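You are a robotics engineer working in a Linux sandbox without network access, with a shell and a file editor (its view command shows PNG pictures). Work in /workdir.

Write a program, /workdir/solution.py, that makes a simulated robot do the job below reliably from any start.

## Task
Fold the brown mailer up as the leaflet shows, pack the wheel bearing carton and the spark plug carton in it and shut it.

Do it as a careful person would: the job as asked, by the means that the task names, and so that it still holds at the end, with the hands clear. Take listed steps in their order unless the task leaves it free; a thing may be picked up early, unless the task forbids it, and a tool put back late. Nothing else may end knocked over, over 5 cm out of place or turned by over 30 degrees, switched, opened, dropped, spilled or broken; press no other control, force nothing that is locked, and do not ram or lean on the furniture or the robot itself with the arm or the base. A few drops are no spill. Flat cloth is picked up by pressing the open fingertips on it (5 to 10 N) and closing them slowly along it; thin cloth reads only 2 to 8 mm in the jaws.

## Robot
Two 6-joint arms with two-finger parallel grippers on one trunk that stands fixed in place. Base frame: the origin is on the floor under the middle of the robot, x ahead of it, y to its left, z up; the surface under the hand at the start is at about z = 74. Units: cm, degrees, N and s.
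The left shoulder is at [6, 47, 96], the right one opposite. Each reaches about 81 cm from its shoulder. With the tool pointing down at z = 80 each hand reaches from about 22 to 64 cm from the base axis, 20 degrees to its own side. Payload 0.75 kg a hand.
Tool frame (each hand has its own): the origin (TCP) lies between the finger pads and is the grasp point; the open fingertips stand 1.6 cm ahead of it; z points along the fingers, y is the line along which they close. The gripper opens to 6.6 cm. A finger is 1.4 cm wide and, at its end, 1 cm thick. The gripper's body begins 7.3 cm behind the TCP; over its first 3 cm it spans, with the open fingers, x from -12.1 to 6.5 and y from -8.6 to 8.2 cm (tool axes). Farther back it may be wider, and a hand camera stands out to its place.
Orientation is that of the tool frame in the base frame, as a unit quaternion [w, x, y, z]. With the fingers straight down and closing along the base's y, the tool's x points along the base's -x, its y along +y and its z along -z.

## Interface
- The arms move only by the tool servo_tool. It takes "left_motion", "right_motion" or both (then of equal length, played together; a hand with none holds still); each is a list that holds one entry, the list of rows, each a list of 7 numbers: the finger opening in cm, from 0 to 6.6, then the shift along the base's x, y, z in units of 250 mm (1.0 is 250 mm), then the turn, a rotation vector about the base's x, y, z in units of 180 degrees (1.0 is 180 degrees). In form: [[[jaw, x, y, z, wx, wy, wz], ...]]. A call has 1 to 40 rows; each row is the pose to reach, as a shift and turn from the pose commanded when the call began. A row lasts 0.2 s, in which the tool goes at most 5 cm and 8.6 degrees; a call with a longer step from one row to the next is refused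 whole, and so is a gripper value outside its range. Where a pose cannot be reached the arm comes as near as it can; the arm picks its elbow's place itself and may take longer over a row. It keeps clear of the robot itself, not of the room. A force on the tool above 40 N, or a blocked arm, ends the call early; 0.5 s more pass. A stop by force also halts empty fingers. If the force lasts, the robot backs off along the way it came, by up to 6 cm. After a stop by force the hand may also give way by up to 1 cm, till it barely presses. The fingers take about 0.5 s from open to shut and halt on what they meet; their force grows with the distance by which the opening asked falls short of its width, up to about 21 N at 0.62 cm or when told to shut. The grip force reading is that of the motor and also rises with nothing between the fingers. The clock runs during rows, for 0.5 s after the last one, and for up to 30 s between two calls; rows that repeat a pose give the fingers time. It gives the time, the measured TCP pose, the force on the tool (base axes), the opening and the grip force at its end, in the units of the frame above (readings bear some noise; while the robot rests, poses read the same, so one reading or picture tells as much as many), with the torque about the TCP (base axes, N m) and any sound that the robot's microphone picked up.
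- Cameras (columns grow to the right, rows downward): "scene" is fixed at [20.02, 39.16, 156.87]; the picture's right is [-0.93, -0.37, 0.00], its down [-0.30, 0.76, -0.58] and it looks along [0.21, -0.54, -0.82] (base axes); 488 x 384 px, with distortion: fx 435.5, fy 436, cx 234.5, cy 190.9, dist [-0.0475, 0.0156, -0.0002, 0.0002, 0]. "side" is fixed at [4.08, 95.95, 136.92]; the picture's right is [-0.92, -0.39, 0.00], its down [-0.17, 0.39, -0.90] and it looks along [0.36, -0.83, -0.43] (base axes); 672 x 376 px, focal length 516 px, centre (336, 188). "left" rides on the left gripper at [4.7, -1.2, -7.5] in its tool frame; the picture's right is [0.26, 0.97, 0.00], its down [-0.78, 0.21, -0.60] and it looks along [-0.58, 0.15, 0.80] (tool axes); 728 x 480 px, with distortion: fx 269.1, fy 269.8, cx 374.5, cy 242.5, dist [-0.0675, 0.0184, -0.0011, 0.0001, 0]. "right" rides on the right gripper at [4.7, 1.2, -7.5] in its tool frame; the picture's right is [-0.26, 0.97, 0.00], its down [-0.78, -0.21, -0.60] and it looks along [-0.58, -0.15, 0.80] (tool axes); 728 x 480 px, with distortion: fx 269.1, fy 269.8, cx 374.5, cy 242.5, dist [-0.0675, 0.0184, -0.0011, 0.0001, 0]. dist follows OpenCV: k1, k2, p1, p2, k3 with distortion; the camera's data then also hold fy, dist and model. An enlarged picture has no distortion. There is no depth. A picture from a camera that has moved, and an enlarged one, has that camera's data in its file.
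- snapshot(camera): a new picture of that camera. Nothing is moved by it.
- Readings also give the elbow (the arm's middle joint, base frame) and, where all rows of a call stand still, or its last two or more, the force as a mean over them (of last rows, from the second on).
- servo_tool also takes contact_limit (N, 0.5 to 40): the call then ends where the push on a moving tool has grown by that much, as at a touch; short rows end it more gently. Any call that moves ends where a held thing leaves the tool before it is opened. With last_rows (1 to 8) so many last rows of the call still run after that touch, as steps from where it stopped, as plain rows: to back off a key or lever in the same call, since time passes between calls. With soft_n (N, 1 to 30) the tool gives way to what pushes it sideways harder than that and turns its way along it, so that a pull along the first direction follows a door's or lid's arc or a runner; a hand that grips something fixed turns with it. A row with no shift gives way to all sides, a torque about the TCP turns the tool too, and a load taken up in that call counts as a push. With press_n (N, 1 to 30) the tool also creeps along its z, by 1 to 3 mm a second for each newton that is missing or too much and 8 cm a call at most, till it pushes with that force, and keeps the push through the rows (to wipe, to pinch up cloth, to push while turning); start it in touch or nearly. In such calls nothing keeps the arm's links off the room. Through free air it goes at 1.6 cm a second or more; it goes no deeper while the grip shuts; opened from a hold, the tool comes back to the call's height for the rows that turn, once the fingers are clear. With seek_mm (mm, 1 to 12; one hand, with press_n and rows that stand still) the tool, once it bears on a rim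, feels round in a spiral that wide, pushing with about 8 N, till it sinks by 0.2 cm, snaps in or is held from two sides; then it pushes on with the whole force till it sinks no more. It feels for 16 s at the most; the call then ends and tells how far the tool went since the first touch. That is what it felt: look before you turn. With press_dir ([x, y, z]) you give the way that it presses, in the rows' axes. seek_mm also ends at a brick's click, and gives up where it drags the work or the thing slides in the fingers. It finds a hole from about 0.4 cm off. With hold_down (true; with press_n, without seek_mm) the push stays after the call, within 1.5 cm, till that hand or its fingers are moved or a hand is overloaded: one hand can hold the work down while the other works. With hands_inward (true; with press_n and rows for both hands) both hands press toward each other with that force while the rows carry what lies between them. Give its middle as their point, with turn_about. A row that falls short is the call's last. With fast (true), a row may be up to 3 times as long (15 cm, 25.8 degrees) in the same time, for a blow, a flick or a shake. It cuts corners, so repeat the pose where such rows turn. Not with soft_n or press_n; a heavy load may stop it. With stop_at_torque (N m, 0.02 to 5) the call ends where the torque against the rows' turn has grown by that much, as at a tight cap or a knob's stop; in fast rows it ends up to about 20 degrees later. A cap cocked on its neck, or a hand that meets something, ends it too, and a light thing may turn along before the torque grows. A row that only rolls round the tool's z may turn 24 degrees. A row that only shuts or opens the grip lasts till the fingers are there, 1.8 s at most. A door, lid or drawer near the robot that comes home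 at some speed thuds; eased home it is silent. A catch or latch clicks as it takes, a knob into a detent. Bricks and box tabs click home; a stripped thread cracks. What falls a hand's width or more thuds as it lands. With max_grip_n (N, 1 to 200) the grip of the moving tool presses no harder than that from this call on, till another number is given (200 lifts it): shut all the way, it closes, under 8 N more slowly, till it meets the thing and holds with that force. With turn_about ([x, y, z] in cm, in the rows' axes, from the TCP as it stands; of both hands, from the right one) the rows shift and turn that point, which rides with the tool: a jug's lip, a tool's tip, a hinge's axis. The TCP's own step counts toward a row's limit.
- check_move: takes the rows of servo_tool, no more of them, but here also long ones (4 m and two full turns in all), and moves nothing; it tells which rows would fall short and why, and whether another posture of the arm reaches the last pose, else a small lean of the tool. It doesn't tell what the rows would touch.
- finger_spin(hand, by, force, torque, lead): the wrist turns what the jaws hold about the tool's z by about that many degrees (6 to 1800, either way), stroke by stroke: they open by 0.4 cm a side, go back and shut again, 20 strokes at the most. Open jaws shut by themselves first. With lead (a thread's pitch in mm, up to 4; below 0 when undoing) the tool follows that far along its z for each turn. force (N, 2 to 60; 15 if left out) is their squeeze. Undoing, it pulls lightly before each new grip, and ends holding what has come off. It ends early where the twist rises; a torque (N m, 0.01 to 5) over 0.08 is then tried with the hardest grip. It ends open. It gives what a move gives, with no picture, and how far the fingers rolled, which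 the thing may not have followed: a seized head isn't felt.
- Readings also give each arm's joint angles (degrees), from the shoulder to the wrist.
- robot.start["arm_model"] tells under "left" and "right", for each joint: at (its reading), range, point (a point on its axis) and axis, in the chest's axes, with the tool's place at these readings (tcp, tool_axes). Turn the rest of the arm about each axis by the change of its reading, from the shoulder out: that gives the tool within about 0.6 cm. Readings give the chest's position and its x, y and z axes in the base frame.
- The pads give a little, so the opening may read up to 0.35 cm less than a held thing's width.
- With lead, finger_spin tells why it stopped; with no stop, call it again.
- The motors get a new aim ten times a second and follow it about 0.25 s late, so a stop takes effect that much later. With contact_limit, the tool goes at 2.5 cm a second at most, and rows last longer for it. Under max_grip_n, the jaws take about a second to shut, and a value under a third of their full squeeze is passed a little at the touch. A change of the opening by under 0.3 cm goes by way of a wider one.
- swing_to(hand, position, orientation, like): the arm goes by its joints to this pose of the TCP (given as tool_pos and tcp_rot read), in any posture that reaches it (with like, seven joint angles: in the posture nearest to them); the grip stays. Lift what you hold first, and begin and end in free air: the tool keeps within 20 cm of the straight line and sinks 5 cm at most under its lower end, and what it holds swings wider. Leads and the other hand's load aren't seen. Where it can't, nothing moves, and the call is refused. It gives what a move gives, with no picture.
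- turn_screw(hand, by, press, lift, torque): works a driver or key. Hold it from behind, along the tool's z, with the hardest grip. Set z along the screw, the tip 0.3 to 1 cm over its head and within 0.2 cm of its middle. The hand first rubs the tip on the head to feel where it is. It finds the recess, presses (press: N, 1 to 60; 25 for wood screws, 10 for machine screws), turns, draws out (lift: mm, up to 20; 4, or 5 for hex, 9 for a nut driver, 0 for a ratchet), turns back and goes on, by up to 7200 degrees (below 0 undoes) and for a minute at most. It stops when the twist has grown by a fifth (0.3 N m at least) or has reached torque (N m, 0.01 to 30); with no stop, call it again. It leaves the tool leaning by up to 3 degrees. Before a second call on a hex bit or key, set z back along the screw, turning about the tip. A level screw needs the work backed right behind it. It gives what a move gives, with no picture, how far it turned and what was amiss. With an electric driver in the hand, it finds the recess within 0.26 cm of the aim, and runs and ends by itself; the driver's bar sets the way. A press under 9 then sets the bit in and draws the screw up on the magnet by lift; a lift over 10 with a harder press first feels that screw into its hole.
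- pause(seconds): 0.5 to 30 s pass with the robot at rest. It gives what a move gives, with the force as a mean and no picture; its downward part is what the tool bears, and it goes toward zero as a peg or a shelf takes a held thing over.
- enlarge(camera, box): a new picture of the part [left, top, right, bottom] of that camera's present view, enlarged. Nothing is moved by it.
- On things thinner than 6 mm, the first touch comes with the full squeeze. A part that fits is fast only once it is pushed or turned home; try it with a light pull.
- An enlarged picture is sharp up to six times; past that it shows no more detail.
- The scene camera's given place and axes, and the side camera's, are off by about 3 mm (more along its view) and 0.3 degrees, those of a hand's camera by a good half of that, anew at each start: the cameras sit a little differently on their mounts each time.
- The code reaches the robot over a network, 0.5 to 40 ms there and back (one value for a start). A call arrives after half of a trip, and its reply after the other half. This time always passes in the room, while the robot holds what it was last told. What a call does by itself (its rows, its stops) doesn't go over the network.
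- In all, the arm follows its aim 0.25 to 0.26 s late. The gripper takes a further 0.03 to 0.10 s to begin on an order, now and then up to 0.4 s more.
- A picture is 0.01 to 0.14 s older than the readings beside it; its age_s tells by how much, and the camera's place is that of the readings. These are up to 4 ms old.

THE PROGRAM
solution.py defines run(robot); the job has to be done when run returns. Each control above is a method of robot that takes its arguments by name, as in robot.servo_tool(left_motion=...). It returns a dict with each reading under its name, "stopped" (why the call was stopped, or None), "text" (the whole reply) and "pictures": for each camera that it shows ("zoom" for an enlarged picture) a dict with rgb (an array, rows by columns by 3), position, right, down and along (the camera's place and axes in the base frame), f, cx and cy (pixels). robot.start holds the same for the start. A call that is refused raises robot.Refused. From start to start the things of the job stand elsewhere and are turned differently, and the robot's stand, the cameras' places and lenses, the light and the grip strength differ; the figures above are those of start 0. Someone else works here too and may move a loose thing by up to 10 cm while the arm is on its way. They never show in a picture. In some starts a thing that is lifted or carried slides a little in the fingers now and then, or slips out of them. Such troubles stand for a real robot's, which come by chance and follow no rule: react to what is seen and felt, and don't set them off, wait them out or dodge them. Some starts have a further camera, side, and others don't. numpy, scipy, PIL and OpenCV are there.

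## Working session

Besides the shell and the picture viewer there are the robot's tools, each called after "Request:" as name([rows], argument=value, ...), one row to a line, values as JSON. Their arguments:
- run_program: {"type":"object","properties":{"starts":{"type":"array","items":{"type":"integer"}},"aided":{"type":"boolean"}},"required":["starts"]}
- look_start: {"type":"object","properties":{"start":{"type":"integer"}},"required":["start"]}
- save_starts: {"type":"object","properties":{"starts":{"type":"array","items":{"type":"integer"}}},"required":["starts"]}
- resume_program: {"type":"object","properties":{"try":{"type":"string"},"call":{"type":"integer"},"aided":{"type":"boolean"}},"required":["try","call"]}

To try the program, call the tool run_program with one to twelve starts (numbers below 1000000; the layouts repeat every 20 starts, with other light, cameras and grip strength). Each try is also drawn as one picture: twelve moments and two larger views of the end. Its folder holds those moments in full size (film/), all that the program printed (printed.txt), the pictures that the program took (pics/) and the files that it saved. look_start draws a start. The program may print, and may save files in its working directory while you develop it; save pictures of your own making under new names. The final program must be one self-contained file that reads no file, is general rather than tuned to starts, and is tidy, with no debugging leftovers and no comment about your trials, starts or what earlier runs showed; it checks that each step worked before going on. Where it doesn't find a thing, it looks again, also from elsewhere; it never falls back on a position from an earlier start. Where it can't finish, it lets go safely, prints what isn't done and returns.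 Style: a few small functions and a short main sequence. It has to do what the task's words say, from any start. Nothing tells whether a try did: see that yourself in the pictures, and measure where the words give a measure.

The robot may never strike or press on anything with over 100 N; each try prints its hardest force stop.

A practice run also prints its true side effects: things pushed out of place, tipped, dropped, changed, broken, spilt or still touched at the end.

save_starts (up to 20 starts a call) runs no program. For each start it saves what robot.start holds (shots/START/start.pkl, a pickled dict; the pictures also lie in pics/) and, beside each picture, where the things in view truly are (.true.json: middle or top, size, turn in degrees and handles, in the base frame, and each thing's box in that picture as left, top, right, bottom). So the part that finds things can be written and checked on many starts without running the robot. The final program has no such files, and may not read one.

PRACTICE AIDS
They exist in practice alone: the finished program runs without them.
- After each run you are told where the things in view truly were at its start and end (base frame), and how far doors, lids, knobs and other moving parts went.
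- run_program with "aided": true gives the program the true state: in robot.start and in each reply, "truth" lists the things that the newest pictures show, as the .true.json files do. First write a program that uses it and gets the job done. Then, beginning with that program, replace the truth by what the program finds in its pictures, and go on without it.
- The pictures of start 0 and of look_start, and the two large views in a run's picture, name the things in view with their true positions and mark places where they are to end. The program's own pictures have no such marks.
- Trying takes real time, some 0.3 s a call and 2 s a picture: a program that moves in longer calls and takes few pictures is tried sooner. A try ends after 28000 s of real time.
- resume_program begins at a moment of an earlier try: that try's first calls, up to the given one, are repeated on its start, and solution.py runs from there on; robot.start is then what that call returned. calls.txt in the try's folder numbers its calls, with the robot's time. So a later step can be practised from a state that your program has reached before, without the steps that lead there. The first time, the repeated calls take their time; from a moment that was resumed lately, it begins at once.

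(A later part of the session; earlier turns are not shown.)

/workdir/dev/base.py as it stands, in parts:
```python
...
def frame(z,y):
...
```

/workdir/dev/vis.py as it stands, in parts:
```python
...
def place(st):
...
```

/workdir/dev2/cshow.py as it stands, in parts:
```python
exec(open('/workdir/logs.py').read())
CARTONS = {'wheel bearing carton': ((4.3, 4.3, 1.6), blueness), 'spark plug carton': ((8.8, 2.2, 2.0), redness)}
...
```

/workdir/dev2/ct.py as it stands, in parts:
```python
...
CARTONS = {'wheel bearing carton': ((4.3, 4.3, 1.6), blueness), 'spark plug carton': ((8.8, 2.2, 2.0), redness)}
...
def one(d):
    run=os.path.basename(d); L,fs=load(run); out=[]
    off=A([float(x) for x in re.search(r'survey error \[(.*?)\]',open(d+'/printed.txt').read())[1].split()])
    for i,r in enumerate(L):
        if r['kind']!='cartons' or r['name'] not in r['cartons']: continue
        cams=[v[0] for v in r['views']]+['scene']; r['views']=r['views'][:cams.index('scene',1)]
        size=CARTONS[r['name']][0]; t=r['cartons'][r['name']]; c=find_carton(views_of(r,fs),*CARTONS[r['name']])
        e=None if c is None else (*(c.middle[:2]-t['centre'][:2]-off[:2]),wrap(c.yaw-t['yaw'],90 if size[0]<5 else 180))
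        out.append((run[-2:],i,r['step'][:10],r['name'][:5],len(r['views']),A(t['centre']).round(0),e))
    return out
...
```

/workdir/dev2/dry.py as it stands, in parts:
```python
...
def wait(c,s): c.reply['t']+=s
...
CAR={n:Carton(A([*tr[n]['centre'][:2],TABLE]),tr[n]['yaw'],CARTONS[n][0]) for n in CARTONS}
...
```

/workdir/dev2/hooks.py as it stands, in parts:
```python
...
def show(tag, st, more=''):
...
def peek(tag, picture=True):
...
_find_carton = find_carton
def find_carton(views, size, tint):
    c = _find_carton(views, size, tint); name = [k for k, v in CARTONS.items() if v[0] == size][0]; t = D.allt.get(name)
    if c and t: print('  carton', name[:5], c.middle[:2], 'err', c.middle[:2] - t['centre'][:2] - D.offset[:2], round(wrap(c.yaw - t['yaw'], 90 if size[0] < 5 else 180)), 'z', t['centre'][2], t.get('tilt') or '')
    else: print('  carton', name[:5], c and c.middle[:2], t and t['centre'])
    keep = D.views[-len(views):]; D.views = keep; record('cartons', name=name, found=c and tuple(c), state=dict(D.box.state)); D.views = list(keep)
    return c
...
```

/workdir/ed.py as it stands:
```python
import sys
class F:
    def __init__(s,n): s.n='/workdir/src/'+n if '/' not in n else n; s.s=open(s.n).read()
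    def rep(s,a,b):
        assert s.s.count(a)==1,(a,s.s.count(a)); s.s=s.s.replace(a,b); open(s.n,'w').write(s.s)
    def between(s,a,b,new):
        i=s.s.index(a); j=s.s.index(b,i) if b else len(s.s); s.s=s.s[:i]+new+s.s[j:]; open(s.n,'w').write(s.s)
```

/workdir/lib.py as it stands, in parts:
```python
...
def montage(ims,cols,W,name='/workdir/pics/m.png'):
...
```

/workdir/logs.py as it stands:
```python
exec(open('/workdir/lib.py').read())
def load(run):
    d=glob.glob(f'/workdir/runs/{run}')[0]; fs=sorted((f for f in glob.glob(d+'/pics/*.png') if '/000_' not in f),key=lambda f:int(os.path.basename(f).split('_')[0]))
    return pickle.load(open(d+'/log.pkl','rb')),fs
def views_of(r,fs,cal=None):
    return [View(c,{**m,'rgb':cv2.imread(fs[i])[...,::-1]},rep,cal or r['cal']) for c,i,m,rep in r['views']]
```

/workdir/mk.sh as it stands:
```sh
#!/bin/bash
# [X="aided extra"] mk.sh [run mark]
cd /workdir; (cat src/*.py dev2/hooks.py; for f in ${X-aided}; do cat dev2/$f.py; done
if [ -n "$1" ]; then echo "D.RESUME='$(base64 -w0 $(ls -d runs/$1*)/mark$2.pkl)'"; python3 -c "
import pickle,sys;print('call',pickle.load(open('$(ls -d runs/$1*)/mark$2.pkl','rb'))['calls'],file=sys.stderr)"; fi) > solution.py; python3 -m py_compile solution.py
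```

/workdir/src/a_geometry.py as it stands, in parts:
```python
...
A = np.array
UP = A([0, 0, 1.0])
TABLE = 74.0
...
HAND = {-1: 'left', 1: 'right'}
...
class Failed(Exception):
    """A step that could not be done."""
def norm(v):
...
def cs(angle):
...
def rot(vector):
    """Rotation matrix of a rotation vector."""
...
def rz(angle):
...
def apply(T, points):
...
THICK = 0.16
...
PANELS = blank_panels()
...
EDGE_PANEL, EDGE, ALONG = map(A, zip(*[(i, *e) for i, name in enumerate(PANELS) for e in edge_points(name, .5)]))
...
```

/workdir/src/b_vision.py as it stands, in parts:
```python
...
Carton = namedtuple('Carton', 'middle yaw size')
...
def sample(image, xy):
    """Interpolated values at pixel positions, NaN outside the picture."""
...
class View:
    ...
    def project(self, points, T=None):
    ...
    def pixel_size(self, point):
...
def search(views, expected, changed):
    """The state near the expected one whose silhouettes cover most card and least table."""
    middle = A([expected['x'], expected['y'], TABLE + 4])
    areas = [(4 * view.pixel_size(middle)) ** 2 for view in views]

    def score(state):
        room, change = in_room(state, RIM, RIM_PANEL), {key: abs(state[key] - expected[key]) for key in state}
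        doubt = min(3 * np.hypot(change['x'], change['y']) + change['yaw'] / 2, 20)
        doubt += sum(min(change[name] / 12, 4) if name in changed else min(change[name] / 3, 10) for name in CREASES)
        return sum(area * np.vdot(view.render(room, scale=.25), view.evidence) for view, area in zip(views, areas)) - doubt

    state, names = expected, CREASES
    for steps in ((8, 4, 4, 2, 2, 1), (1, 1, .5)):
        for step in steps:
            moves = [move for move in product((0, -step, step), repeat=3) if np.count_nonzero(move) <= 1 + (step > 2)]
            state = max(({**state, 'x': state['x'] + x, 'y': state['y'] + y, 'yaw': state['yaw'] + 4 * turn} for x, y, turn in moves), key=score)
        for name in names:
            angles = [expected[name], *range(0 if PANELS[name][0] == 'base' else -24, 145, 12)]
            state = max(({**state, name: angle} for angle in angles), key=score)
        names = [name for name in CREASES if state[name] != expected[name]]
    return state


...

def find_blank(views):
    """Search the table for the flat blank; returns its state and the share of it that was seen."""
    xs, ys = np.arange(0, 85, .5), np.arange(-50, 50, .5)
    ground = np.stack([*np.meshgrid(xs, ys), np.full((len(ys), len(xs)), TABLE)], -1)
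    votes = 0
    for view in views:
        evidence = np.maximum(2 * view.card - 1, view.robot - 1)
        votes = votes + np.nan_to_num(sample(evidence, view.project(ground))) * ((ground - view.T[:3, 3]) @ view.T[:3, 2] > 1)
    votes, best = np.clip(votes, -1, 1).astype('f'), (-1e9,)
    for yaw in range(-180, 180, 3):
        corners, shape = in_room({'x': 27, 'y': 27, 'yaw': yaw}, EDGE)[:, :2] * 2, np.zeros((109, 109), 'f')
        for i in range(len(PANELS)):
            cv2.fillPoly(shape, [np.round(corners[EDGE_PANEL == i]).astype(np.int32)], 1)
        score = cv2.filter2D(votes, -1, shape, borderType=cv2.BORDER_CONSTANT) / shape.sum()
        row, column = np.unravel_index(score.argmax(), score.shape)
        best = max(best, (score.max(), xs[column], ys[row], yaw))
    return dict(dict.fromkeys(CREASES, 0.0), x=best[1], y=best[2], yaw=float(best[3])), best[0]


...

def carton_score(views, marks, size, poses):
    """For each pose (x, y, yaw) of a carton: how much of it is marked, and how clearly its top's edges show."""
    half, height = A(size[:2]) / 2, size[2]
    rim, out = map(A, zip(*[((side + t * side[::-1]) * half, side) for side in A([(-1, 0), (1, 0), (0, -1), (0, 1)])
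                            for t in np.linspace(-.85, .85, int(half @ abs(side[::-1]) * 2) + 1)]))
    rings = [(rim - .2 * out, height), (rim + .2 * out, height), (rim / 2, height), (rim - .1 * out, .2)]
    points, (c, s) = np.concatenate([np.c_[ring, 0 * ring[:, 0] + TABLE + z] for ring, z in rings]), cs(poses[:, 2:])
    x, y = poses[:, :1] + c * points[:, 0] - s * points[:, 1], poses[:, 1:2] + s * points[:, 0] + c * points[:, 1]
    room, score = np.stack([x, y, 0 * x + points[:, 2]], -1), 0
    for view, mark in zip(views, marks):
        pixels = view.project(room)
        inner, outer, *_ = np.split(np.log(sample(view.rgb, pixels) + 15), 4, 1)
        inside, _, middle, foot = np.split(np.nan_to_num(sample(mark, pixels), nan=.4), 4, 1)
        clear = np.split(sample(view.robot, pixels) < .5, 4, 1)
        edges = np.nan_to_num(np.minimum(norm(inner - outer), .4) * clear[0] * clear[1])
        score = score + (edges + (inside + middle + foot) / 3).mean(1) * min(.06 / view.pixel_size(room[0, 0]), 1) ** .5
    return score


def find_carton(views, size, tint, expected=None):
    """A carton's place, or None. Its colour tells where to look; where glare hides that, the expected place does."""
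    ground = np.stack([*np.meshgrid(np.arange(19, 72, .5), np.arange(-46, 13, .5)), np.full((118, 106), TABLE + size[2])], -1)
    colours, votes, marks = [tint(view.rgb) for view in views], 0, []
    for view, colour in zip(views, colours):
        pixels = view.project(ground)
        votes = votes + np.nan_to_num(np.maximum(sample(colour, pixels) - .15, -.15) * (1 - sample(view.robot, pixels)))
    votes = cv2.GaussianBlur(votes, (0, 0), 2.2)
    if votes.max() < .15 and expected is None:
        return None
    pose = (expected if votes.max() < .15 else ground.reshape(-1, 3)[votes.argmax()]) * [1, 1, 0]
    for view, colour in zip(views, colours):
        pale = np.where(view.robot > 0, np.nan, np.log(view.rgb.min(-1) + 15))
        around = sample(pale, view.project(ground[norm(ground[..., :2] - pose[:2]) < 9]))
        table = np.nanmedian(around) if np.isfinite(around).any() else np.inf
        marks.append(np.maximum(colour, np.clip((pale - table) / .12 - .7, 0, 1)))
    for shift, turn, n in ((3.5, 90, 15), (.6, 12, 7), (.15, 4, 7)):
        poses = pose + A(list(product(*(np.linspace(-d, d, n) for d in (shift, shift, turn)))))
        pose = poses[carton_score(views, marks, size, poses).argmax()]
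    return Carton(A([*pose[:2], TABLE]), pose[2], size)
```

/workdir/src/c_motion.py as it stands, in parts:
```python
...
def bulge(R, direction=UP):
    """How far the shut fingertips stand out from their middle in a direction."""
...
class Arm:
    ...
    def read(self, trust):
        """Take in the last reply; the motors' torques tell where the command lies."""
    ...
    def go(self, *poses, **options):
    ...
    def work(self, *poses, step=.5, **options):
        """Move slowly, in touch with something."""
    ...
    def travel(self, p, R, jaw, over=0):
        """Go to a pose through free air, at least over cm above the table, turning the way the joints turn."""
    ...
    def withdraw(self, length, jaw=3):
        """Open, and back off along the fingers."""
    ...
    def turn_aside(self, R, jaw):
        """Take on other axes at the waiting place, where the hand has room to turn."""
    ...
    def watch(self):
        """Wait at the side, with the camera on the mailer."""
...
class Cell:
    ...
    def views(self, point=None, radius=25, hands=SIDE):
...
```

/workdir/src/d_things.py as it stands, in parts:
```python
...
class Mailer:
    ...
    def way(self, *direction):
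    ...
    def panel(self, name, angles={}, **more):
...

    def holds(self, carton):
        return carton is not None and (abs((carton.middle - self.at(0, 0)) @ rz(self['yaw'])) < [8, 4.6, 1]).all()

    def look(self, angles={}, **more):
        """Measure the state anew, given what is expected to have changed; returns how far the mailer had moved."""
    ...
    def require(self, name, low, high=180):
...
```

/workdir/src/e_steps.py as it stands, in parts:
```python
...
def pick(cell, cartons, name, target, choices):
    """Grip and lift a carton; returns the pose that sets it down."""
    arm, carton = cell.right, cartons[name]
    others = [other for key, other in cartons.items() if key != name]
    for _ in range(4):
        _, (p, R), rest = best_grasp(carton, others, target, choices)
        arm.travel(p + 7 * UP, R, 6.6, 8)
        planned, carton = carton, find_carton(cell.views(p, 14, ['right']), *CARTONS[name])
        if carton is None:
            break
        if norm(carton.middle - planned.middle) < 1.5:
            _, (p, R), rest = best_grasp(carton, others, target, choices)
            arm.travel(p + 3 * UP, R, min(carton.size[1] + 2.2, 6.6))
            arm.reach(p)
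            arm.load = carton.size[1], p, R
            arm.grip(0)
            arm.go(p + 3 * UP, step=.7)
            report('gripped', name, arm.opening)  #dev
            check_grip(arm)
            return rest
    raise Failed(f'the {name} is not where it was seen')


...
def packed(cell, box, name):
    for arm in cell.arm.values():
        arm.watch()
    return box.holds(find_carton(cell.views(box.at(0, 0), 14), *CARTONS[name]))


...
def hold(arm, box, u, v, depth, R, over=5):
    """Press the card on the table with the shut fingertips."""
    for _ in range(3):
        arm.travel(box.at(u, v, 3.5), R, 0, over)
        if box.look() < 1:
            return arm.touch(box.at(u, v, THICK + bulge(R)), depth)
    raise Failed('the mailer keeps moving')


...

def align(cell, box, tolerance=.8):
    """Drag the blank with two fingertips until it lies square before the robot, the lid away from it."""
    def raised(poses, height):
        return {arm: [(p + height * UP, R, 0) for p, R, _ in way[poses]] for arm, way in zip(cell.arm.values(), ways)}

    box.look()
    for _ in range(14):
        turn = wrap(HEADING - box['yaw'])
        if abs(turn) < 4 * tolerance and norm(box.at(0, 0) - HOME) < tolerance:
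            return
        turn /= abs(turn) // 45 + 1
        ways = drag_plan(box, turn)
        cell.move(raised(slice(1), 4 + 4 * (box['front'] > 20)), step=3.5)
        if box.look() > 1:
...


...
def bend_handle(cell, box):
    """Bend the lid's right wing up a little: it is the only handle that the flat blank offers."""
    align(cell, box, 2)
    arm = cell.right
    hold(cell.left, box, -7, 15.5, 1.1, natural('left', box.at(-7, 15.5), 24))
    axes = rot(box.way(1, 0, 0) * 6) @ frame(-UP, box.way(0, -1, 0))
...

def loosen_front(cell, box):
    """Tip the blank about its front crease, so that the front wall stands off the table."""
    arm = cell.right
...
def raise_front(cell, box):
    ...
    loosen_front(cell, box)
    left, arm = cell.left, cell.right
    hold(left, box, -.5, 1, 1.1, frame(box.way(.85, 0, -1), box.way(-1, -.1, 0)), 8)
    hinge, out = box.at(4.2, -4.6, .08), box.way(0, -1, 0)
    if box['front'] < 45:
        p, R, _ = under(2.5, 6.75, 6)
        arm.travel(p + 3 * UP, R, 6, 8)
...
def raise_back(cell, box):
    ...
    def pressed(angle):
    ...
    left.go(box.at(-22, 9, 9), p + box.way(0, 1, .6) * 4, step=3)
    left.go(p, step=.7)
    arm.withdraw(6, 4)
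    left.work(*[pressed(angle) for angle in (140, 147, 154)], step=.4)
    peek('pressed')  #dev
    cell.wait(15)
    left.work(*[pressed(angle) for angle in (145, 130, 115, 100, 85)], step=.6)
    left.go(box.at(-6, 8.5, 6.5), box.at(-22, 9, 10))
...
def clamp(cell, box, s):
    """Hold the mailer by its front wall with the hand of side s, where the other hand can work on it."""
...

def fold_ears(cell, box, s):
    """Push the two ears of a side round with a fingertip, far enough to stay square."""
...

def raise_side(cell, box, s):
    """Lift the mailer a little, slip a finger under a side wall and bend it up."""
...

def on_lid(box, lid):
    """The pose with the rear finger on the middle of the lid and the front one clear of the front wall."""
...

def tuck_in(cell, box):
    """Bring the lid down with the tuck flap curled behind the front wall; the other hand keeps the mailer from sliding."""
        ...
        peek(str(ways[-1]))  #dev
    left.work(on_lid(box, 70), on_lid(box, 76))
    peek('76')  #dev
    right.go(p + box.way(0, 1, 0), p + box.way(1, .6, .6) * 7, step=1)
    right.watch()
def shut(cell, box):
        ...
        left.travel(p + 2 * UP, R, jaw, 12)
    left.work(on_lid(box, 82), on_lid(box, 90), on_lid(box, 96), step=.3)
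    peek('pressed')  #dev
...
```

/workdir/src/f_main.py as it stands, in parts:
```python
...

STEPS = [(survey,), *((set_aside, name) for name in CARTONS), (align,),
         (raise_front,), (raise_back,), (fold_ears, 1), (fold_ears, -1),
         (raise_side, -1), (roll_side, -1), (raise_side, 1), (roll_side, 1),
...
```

View /workdir/pics/m.png

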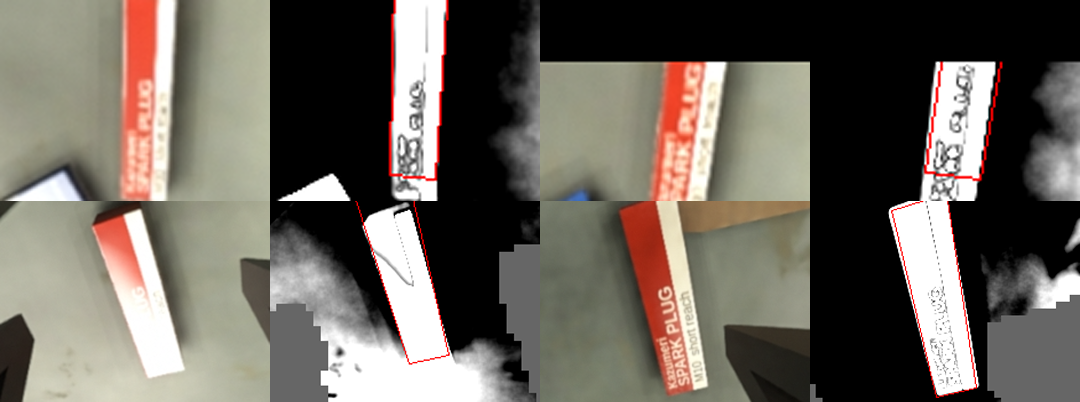

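```bash
cd /workdir; python3 - <<'E'
exec(open('ed.py').read())
f=F('b_vision.py')
f.between('def carton_score',None,'''def carton_score(views, marks, size, poses):
    """For each pose (x, y, yaw) of a carton: how well the marked pixels fill its outline, and its top's edges show."""
    half, height = A(size[:2]) / 2, size[2]
    rim, out = map(A, zip(*[((side + t * side[::-1]) * half, side) for side in A([(-1, 0), (1, 0), (0, -1), (0, 1)])
                            for t in np.linspace(-.85, .85, int(half @ abs(side[::-1])) + 3)]))
    points = np.concatenate([np.c_[rim + d * out, np.full(len(rim), TABLE + z)] for z in (height, 0) for d in (-.2, .2)])
    (x, y, _), (c, s) = points.T, cs(poses[:, 2:])
    room, score = np.stack(np.broadcast_arrays(poses[:, :1] + c * x - s * y, poses[:, 1:2] + s * x + c * y, points[:, 2]), -1), 0
    for view, mark in zip(views, marks):
        pixels = view.project(room)
        inner, outer, *_ = np.split(np.log(sample(view.rgb, pixels) + 15), 4, 1)
        top, beside_top, foot, beside_foot = np.split(sample(mark, pixels), 4, 1)
        each = np.minimum(norm(inner - outer), .4) + (top + foot - np.minimum(beside_top, beside_foot)) / 2
        score = score + np.nan_to_num(each, nan=.5).mean(1) * min(.06 / view.pixel_size(room[0, 0]), 1) ** .5
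    return score


def table_grid(height):
    return np.stack([*np.meshgrid(np.arange(19, 72, .5), np.arange(-46, 13, .5)), np.full((118, 106), TABLE + height)], -1)


def spot_carton(views, size, tint):
    """The place where a carton's colour shows most, or None."""
    ground, votes = table_grid(size[2]), 0
    for view in views:
        pixels = view.project(ground)
        votes = votes + np.nan_to_num(np.maximum(sample(tint(view.rgb), pixels) - .15, -.15) * (1 - sample(view.robot, pixels)))
    votes = cv2.GaussianBlur(votes, (0, 0), 2.2)
    return ground.reshape(-1, 3)[votes.argmax()] if votes.max() > .15 else None


def find_carton(views, size, tint, expected=None):
    """A carton's place, or None. Its colour tells where to look; where glare hides that, the expected place does."""
    spot = spot_carton(views, size, tint)
    if spot is None and expected is None:
        return None
    ground, marks, pose = table_grid(0), [], (expected if spot is None else spot) * [1, 1, 0]
    for view in views:
        pale = np.where(view.robot > 0, np.nan, np.log(view.rgb.min(-1) + 15))
        around = sample(pale, view.project(ground[norm(ground[..., :2] - pose[:2]) < 9]))
        table = np.nanmedian(around) if np.isfinite(around).any() else np.inf
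        marks.append(np.minimum(2 * tint(view.rgb) + np.maximum((pale - table) / .15 - .8, 0), 1))
    for shift, turn, n in ((3.5, 90, 15), (.6, 12, 7), (.15, 4, 7)):
        poses = pose + A(list(product(*(np.linspace(-d, d, n) for d in (shift, shift, turn)))))
        pose = poses[carton_score(views, marks, size, poses).argmax()]
    return Carton(A([*pose[:2], TABLE]), pose[2], size)
''')
s=open('dev2/ct.py').read()
s=s.replace("        out.append(","        if abs(t['centre'][1])<8:\n            sp=spot_carton(views_of(r,fs),*CARTONS[r['name']]); e=None if sp is None else (*(sp[:2]-t['centre'][:2]-off[:2]),0)\n        out.append(")
open('dev2/ct.py','w').write(s)
E
time python3 dev2/ct.py 049
```

```text
25 63 pack['spar spark 4 [ 47. -27.  75.] [ -3.1  -1.1 -79.8]
30 2 set_aside[ spark 3 [ 45. -30.  75.] [-0.9 -2.6 -3. ]
30 4 set_aside[ spark 3 [ 45. -30.  75.] [-1.  -2.6 -0.4]
30 6 set_aside[ spark 3 [ 45. -30.  75.] [-0.6 -1.5 -0.4]
30 10 set_aside[ spark 3 [ 45. -30.  75.] [-0.9 -2.6 -0.4]
30 12 set_aside[ spark 3 [ 45. -30.  75.] [-0.9 -2.5 -0.4]
30 14 set_aside[ spark 3 [ 45. -30.  75.] [-0.9 -2.2 -1.7]
30 18 set_aside[ spark 3 [ 45. -30.  75.] [-0.9 -2.5 -0.4]
30 20 set_aside[ spark 3 [ 45. -30.  75.] [-0.9 -2.5 -0.4]
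30 22 set_aside[ spark 3 [ 45. -30.  75.] [-0.8 -1.9 -1.7]
30 25 set_aside[ spark 3 [ 45. -30.  75.] [-0.9 -2.5 -0.4]
30 26 set_aside[ spark 3 [ 45. -30.  75.] [-0.3 -1.  -0.4]
30 100 pack['spar spark 4 [ 50. -27.  75.] [ -6.5  -4.9 -83.1]
30 103 pack['spar spark 3 [ 46. -30.  75.] [1.3 1.1 0.7]
31 66 pack['spar spark 4 [ 28. -27.  75.] [ 0.1 -1.2  3.7]
190 none 12 median 0.1820626634408518
in box: [('24', 'spark', np.float64(2.3)), ('25', 'spark', np.float64(2.5)), ('28', 'spark', np.float64(2.3)), ('30', 'wheel', np.float64(2.0))]
real	0m58.004s
user	1m30.920s
sys	0m11.054s
```

```bash
cd /workdir; cat > /tmp/a.py <<'E'
exec(open('/workdir/logs.py').read())
L,fs=load('049_start30'); r=L[2]; r['views']=r['views'][:3]; vs=views_of(r,fs); size=(8.8,2.2,2.0)
_cs=carton_score
def carton_score(v,m,*a):
    global M; M=m; return _cs(v,m,*a)
c=find_carton(vs,size,redness); t=r['cartons'][r['name']]; print(t,c)
off=A([float(x) for x in re.search(r'survey error \[(.*?)\]',open('runs/049_start30/printed.txt').read())[1].split()])
P=A([[*c.middle[:2],c.yaw],[*(t['centre'][:2]+off[:2]),t['yaw']]]); ims=[]
for v,m in zip(vs,M):
    print(v.camera,_cs([v],[m],size,P))
    tt=A(t['centre']); im=v.picture['rgb'][...,::-1].copy(); x,y=v.project(tt).astype(int); h=int(12/v.pixel_size(tt))
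    col=(np.nan_to_num(m,nan=.4)*255).astype(np.uint8)[...,None].repeat(3,2)
    for p,cc in zip(P,((0,0,255),(0,255,0))):
        Q=A([[-1,-1,0],[1,-1,0],[1,1,0],[-1,1,0]])*A(size)/2@rz(p[2]).T+[p[0],p[1],76]
        cv2.polylines(col,[v.project(Q).astype(np.int32)],True,cc,1)
    for k in (im,col): ims.append(cv2.copyMakeBorder(k,300,300,300,300,0)[300+y-h*3//4:300+y+h*3//4,300+x-h:300+x+h])
montage(ims[2:],4,270)
E
python3 /tmp/a.py
```

```text
{'name': 'spark plug carton', 'centre': [45.1, -29.8, 75.0], 'size': [8.8, 2.2, 2.0], 'yaw': -110.0, 'tilt': 0, 'foot_top_z': [74.0, 76.0]} Carton(middle=array([ 43.6 , -32.35,  74.  ]), yaw=np.float64(66.95238095238095), size=(8.8, 2.2, 2.0))
scene [0.35 0.35]
side [0.66 0.78]
right [0.59 0.94]
```

View /workdir/pics/m.png

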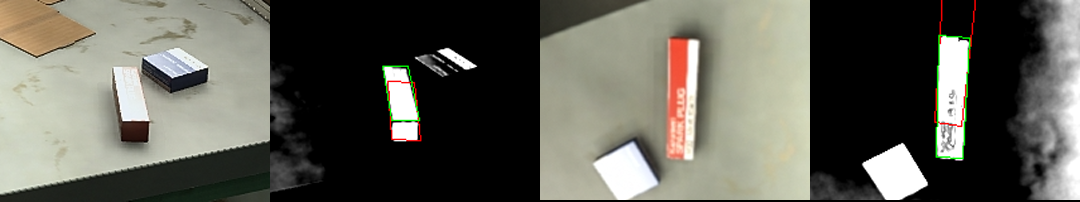

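```bash
cd /workdir; python3 - <<'E'
exec(open('ed.py').read())
f=F('b_vision.py')
f.rep("((3.5, 90, 15), (.6, 12, 7), (.15, 4, 7))","((3.5, 90, 15), (3, 15, 13), (.5, 8, 7), (.15, 3, 7))")
f.rep("""            angles = [expected[name], *range(0 if PANELS[name][0] == 'base' else -24, 145, 12)]
            state = max(({**state, name: angle} for angle in angles), key=score)
""","""            angles = range(0 if PANELS[name][0] == 'base' else -24, 145, 12)
            angles = [expected[name], *(angle for angle in angles if name in changed or abs(angle - expected[name]) > 15)]
            state = max(({**state, name: angle} for angle in angles), key=score)
""")
f.rep('''def find_blank(''','''def ear_stands_out(view, state, name):
    """An ear before other card has no silhouette, so this goes by the brightness along its free edge."""
    free = (EDGE_PANEL == [*PANELS].index(name)) & (abs(EDGE[:, :2]) > [8.8, 5.2]).all(1)

    def contrast(angle):
        T = place({**state, name: angle})[name]
        at, ahead = (view.project(apply(T, EDGE[free] + d * ALONG[free])) for d in (0, .05))
        normal = (ahead - at)[:, ::-1] * [1, -1] / norm(ahead - at)[:, None]
        shade = np.log(sample(view.rgb, at[:, None] + normal[:, None] * np.arange(-2, 3)[:, None]).sum(-1) + 30)
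        return np.nan_to_num(np.minimum(np.ptp(shade, axis=1) / .2, 1), nan=.5).mean()

    return max(map(contrast, range(-10, 66, 3))) > max(map(contrast, range(77, 108, 3))) + .35


def find_blank(''')
f=F('d_things.py')
f.rep("""    def holds(self, carton):
        return carton is not None and (abs((carton.middle - self.at(0, 0)) @ rz(self['yaw'])) < [8, 4.6, 1]).all()
""","""    def holds(self, point):
        return point is not None and (abs((point - self.at(0, 0)) @ rz(self['yaw'])) < [8.5, 5.5, 3]).all()
""")
f=F('e_steps.py')
f.rep("box.holds(find_carton(","box.holds(spot_carton(")
f.rep("""find_carton(cell.views(p, 14, ['right']), *CARTONS[name])
        if carton is None:
            break
""","""find_carton(cell.views(p, 14, ['right']), *CARTONS[name], carton.middle)
""")
f.rep("""    raise Failed(f'the {name} is not where it was seen')""","""    raise Failed(f'the {name} keeps moving')""")
# back wall
f.rep("""    left, arm = cell.left, cell.right
    if box['back'] < 20 and box['right wing'] < 25:
        bend_handle(cell, box)
""","""    left, arm = cell.left, cell.right
    (align if box['back'] < 20 else centre)(cell, box)
    if box['back'] < 20 and box['right wing'] < 25:
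        bend_handle(cell, box)
""")
f.rep("""    left.go(p, step=.7)
    arm.withdraw(6, 4)
    left.work(*[pressed(angle) for angle in (140, 147, 154)], step=.4)
""","""    left.go(p, step=.7)
    left.work(pressed(140), pressed(148), step=.4)
    peek('both')  #dev
    arm.withdraw(6, 4)
    left.work(pressed(154), step=.4)
""")
f.rep("def align(cell, box, tolerance=.8):","def align(cell, box, tolerance=2):")
f.rep("    align(cell, box, 2)\n    arm = cell.right\n","    arm = cell.right\n")
f.rep("""    loosen_front(cell, box)
    left, arm""","""    align(cell, box)
    loosen_front(cell, box)
    left, arm""")
# ears
f.between("def fold_ears(","def raise_side",'''def fold_ear(cell, box, s, f):
    """Push the front (f = -1) or back ear of a side round with a fingertip, far enough to stay square."""
    def pose(angle):
        c, n = cs(np.interp(angle, (30, 110), (0, 22)))
        R, (c, n) = frame(box.way(-s * c, n, -np.interp(angle, (0, 70), (1, .76))), -UP), cs(angle)
        behind = box.way(s * n, f * c, 0)
        return box.at(s * (8.34 + 3 * c), f * (4.6 - 3 * n), 2.3) + behind * (bulge(R, behind) + .03), R, 0

    clamp(cell, box, -s)
    arm, (p, R, _) = cell.arm[s], pose(-25)
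    ear, top = (f'{HAND[s]} front ear', 145) if f < 0 else (f'{HAND[s]} back ear', 153)
    arm.turn_aside(R, 0)
    arm.travel(p + box.way(s, 0, 1) * 6, R, 0, 8)
    arm.go(p, step=1.5)
    arm.work(*[pose(angle) for angle in (*range(-10, top, 20), top)], step=.6)
    cell.wait(15)
    arm.go(pose(120), pose(85), (box.at(s * 16, 0, 7), pose(100)[1]))
    arm.watch()
    box.look({ear: 90})
    if ear_stands_out(cell.view(arm.hand), box.state, ear):
        box.state[ear] = min(box[ear], 45)
    box.require(ear, 70)


''')
# shut
f.between("def on_lid(","def tuck_in",'''def on_lid(box, lid, jaw=6.6):
    """The pose with the rear finger on the middle of the lid and the front one clear of the front wall."""
    p = apply(box.panel('lid', lid=lid + 90 - box['back']), [0, 15.05, -THICK / 2])
    lean = rot(box.way(1, 0, 0) * np.interp(jaw, (3.9, 5.7), (16, 0)))
    return p + .25 * UP - lean @ box.way(0, 1, 0) * jaw / 2, lean @ frame(box.way(.4, 0, -1), box.way(-1, 0, 0)), jaw


''')
f.rep("""    left.work(on_lid(box, 70), on_lid(box, 76))
    peek('76')  #dev
""","""    left.work(*[on_lid(box, *way) for way in np.linspace((73, 3.9), (83, 6.6), 7)], step=.3)
    peek('83')  #dev
""")
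f.rep("left.work(on_lid(box, 82), on_lid(box, 90), on_lid(box, 96), step=.3)","left.work(on_lid(box, 90), on_lid(box, 96), step=.3)")
f=F('f_main.py')
f.rep("(align,),\n","(align, .8),\n")
f.rep("(fold_ears, 1), (fold_ears, -1),","*((fold_ear, s, f) for s in (1, -1) for f in (-1, 1)),")
f.rep("""        for _ in range(3):
            try:""","""        for _ in range(5):
            try:""")
h=F('/workdir/dev2/hooks.py')
h.rep("def find_carton(views, size, tint):\n    c = _find_carton(views, size, tint);","def find_carton(views, size, tint, *a):\n    c = _find_carton(views, size, tint, *a);")
E
python3 dev2/ct.py 049; cat dev2/dry.py
```

```text
25 63 pack['spar spark 4 [ 47. -27.  75.] [ -3.  -1. -80.]
30 100 pack['spar spark 4 [ 50. -27.  75.] [ -6.5  -4.9 -82.3]
30 103 pack['spar spark 3 [ 46. -30.  75.] [1.3 1.1 0.5]
31 66 pack['spar spark 4 [ 28. -27.  75.] [ 0.1 -1.2  3.5]
190 none 12 median 0.15817010127260692
in box: [('24', 'spark', np.float64(2.3)), ('25', 'spark', np.float64(2.5)), ('28', 'spark', np.float64(2.3)), ('30', 'wheel', np.float64(2.0))]
import sys,glob,json
exec(open('/workdir/solution.py').read())
def shot(n):
    st=pickle.load(open(f'/workdir/shots/{n}/start.pkl','rb')); tr={}
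    for f in glob.glob(f'/workdir/shots/{n}/pics/*.true.json'): tr.update({k['name']:k for k in json.load(open(f))['things']})
    return st,tr
GRID=np.stack(np.meshgrid(*[np.linspace(0,1,4)]*3),-1).reshape(-1,3)
def hand_points(p,R,jaw,which=slice(None)):
    B=hand_boxes(jaw)[which]; return (B[:,None,:,0]+GRID*(B[:,None,:,1]-B[:,None,:,0])).reshape(-1,3)@R.T+p
def hand_dist(P,p,R,jaw,which=slice(None)):
    B=hand_boxes(jaw)[which]; Q=(P-p)@R; d=np.maximum(B[None,:,:,0]-Q[:,None],Q[:,None]-B[None,:,:,1])
    return (norm(np.maximum(d,0))+np.minimum(d.max(2),0)).min(0)
G=np.stack(np.meshgrid(np.arange(-21,21,1.),np.arange(-11,25,1.)),-1).reshape(-1,2)
FP=[(i,(*g,0)) for i,k in enumerate(PANELS) for g in G if cv2.pointPolygonTest(A(PANELS[k][3],'f'),tuple(map(float,g)),False)>0]
PP=np.r_[EDGE_PANEL,[f[0] for f in FP]]; PT=np.r_[EDGE,[f[1] for f in FP]]; NAMES=list(PANELS)
def move(cell,paths,step=2,turn=6.5,touching=False,**o):
    length=max(map(len,paths.values())); plans=dict(zip(paths,subdivide([a.complete(p,length) for a,p in paths.items()],step,turn)))
    n=len(next(iter(plans.values()))); bad={}
    def low(k,v):
        if v<bad.get(k,(1,))[0]: bad[k]=(v,i+1)
    room=in_room(D.box.state,PT,PP) if D.box.state else None
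    for i in range(n):
        P={a:plans[a][i] if a in plans else (*a.goal,a.jaw) for a in cell.arm.values()}; L,R=P.values()
        low('hands',min(hand_dist(hand_points(*L),*R).min(),hand_dist(hand_points(*R),*L).min()))
        for a in plans:
            h=a.hand[0]; Q=hand_points(*P[a],[0,1,2,3,4,8,12]); low(h+'table',Q[:,2].min()-TABLE); low(h+'plat',np.maximum(Q[:,0]-18,Q[:,2]-83.5).min())
            Q=hand_points(*P[a]); low(h+'shirt',np.maximum(23-Q[:,1],Q[:,2]-80).min())
            q=inverse(a.hand,*P[a][:2]); Dd=norm(stretch(a.hand,*P[a][:2]))
            low(h+'D',(60.2-Dd)*2+.5); low(h+'J6lo',q[4]/12); low(h+'J6hi',(126-q[4])/3); low(h+'J7',(175-abs(q[5]))/4); low(h+'J5',(175-abs(q[3]))/10); low(h+'J2',(70-q[1])/2)
            if room is not None:
                d=hand_dist(room,*P[a],slice(5)) if 0 else None
                for nm,w,m in (('',slice(5),.5),('f:',slice(5,13),.9)):
                    if nm and (touching or step<1.6) and 'pack' not in D.step: continue
                    B=hand_boxes(P[a][2])[w]; Q=(room-P[a][0])@P[a][1]; d=np.maximum(B[None,:,:,0]-Q[:,None],Q[:,None]-B[None,:,:,1]); d=(norm(np.maximum(d,0))+np.minimum(d.max(2),0)).min(1)
                    low(h+' '+nm+short(NAMES[PP[d.argmin()]]),d.min()+m)
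    if bad:
        import inspect; fr=[f for f in inspect.stack() if f.function not in('move','go','work','travel','reach','grip','<module>','<listcomp>','g','run')]
        print('   !!','<'.join(f'{f.function}:{f.lineno}' for f in fr[:2]),' '.join('%s %.1f@%d/%d'%(k,v,i,n) for k,(v,i) in bad.items()))
    for a,pl in plans.items(): a.goal=pl[-1][:2]; a.jaw=pl[-1][2]; a.opening=max(a.jaw,0); a.joints=inverse(a.hand,*a.goal)
    cell.reply['t']+=n*.2+.5
Cell.move=move
def wait(c,s): c.reply['t']+=s
Cell.wait=wait; Cell.view=lambda *a,**k:None; peek=lambda *a:None; report=lambda *a:None; check_grip=lambda *a:None
st,tr=shot(int(sys.argv[1]))
def measure(b,*a): D.pics+=1
Mailer.measure=measure
find_blank=lambda v:(true_state(tr,dict(dict.fromkeys(CREASES,0.),yaw=0))[0],1); calibrate=lambda v,s,c:(s,1)
CAR={n:Carton(A([*tr[n]['centre'][:2],TABLE]),tr[n]['yaw'],CARTONS[n][0]) for n in CARTONS}
find_carton=lambda v,size,tint:[c for c in CAR.values() if c.size==size][0]
_pick=pick
def pick(cell,cartons,name,target,choices):
    p,R=_pick(cell,cartons,name,target,choices); CAR[name]=Carton(target*[1,1,0]+TABLE*UP,np.degrees(np.arctan2(-R[0,1],R[1,1])),CARTONS[name][0]); print('   to',target,R[:,2],p); return p,R
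latch0=latch
def latch(c,b,s): latch0(c,b,s); return True
class Fake: start=st
import os; os.chdir('/tmp')
if len(sys.argv)>2: D.STOP=int(sys.argv[2])
_run(Fake); print('looks',D.pics,'t',st['t'])
```

```bash
cd /workdir; python3 - <<'E'
exec(open('ed.py').read())
F('/workdir/dev2/dry.py').rep("find_carton=lambda v,size,tint:[c for c in CAR.values() if c.size==size][0]","find_carton=lambda v,size,tint,*a:[c for c in CAR.values() if c.size==size][0]; spot_carton=lambda *a:find_carton(*a).middle; ear_stands_out=lambda *a:False")
E
./mk.sh; python3 dev2/dry.py 3 2>&1 | cut -c1-170 | awk '/^===== 4/{p=1} p' | head -70
```

```text
===== 4 raise_front[] call 0 t93
   !! raise_front:1065 rplat -0.4@4/5
   !! raise_front:1066 rplat -0.2@1/3
   !! raise_front:1067 rplat 0.3@8/14 rJ7 0.4@10/14
   !! raise_front:1072 rJ7 0.5@3/5 rplat 0.8@3/5
   !! raise_front:1075 rtable 0.5@14/14
===== 5 raise_back[] call 0 t200
   !! touch:644<hold:937 lplat 0.9@3/4
   !! raise_back:1107 lplat 1.0@1/15 l f:front 0.4@1/15
   !! withdraw:649<raise_back:1118 r f:Rfe 0.8@1/5
===== 6 fold_ear[1, -1] call 0 t283
   !! clamp:1162<fold_ear:1184 l Lwin 0.6@4/4
   !! clamp:1163<fold_ear:1184 l Lwin 0.5@1/2
   !! fold_ear:1192 r f:Rfe 0.2@1/8
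===== 7 fold_ear[1, 1] call 0 t329
===== 8 fold_ear[-1, -1] call 0 t360
   !! fold_ear:1192 l f:Lfe 0.2@1/8 lshirt 0.7@7/8
===== 9 fold_ear[-1, 1] call 0 t418
   !! fold_ear:1192 lshirt 0.7@7/8
===== 10 raise_side[-1] call 0 t450
   !! raise_side:1209 lshirt 0.4@7/7
   !! raise_side:1210 lshirt -1.1@5/5
   !! raise_side:1211 lshirt -0.6@1/6
   !! raise_side:1212 lshirt -0.1@1/6
===== 11 roll_side[-1] call 0 t482
   !! latch:1252<latch:54 l Linn 0.9@10/10
   !! latch:1257<latch:54 l f:Lout 0.9@1/5
===== 12 raise_side[1] call 0 t533
   !! withdraw:649<release:1137 r f:Rfe 0.9@1/5
===== 13 roll_side[1] call 0 t592
   !! latch:1252<latch:54 r Rinn 0.9@10/10
   !! latch:1257<latch:54 r f:Rout 0.9@1/5
===== 14 pack['wheel bearing carton'] call 0 t643
   !! release:1136<centre:1173 l f:Ltop 0.6@1/2
   !! withdraw:649<release:1137 l f:Ltop 0.9@1/5
   to [36.9 -1.9 74.9] [ 0.2   0.   -0.98] [36.9  -1.9  75.43]
   !! set_down:874<pack:921 r f:Rtop 0.9@1/2
===== 15 pack['spark plug carton'] call 0 t689
   to [39.2  3.9 76.1] [-0.02  0.15 -0.99] [39.2   3.9  76.61]
   !! set_down:874<pack:921 r f:front 0.8@1/2
===== 16 fold_tuck[-1] call 0 t720
   !! withdraw:649<fold_tuck:1315 l f:tuck 1.0@1/6
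===== 17 fold_wing[-1] call 0 t764
   !! fold_wing:1331 l Lwin -0.6@26/27
   !! fold_wing:1334 l Lwin -0.4@1/19
===== 18 fold_wing[1] call 0 t799
   !! withdraw:649<release:1137 r f:Rfe 0.9@1/5
   !! clamp:1158<fold_wing:1323 l Lwin 0.8@4/4
   !! clamp:1158<fold_wing:1323 l Lwin 0.8@1/1
   !! clamp:1158<fold_wing:1323 l Lwin 0.8@1/1
   !! clamp:1158<fold_wing:1323 l Lwin 0.8@1/1
   !! clamp:1159<fold_wing:1323 l Lwin 0.8@1/2
   !! fold_wing:1331 r Rwin -0.6@26/27
   !! fold_wing:1334 r Rwin -0.4@1/19
===== 19 shut[] call 0 t861
   !! release:1136<centre:1173 l Lwin 0.5@1/2
   !! withdraw:649<release:1137 l Lwin 0.7@1/5 l f:Lfe 0.9@1/5
   !! tuck_in:1361<shut:1381 l tuck 1.0@23/23
   !! tuck_in:1371<shut:1381 l lid 0.4@6/7
   !! shut:1386 l tuck 0.0@4/4
   !! shut:1389 l tuck 0.4@1/6 l lid 0.6@2/6
   !! turn_aside:654<watch:660 l f:lid 0.7@1/10
The mailer is packed and shut.
looks 47 t 945.4000000000008
```

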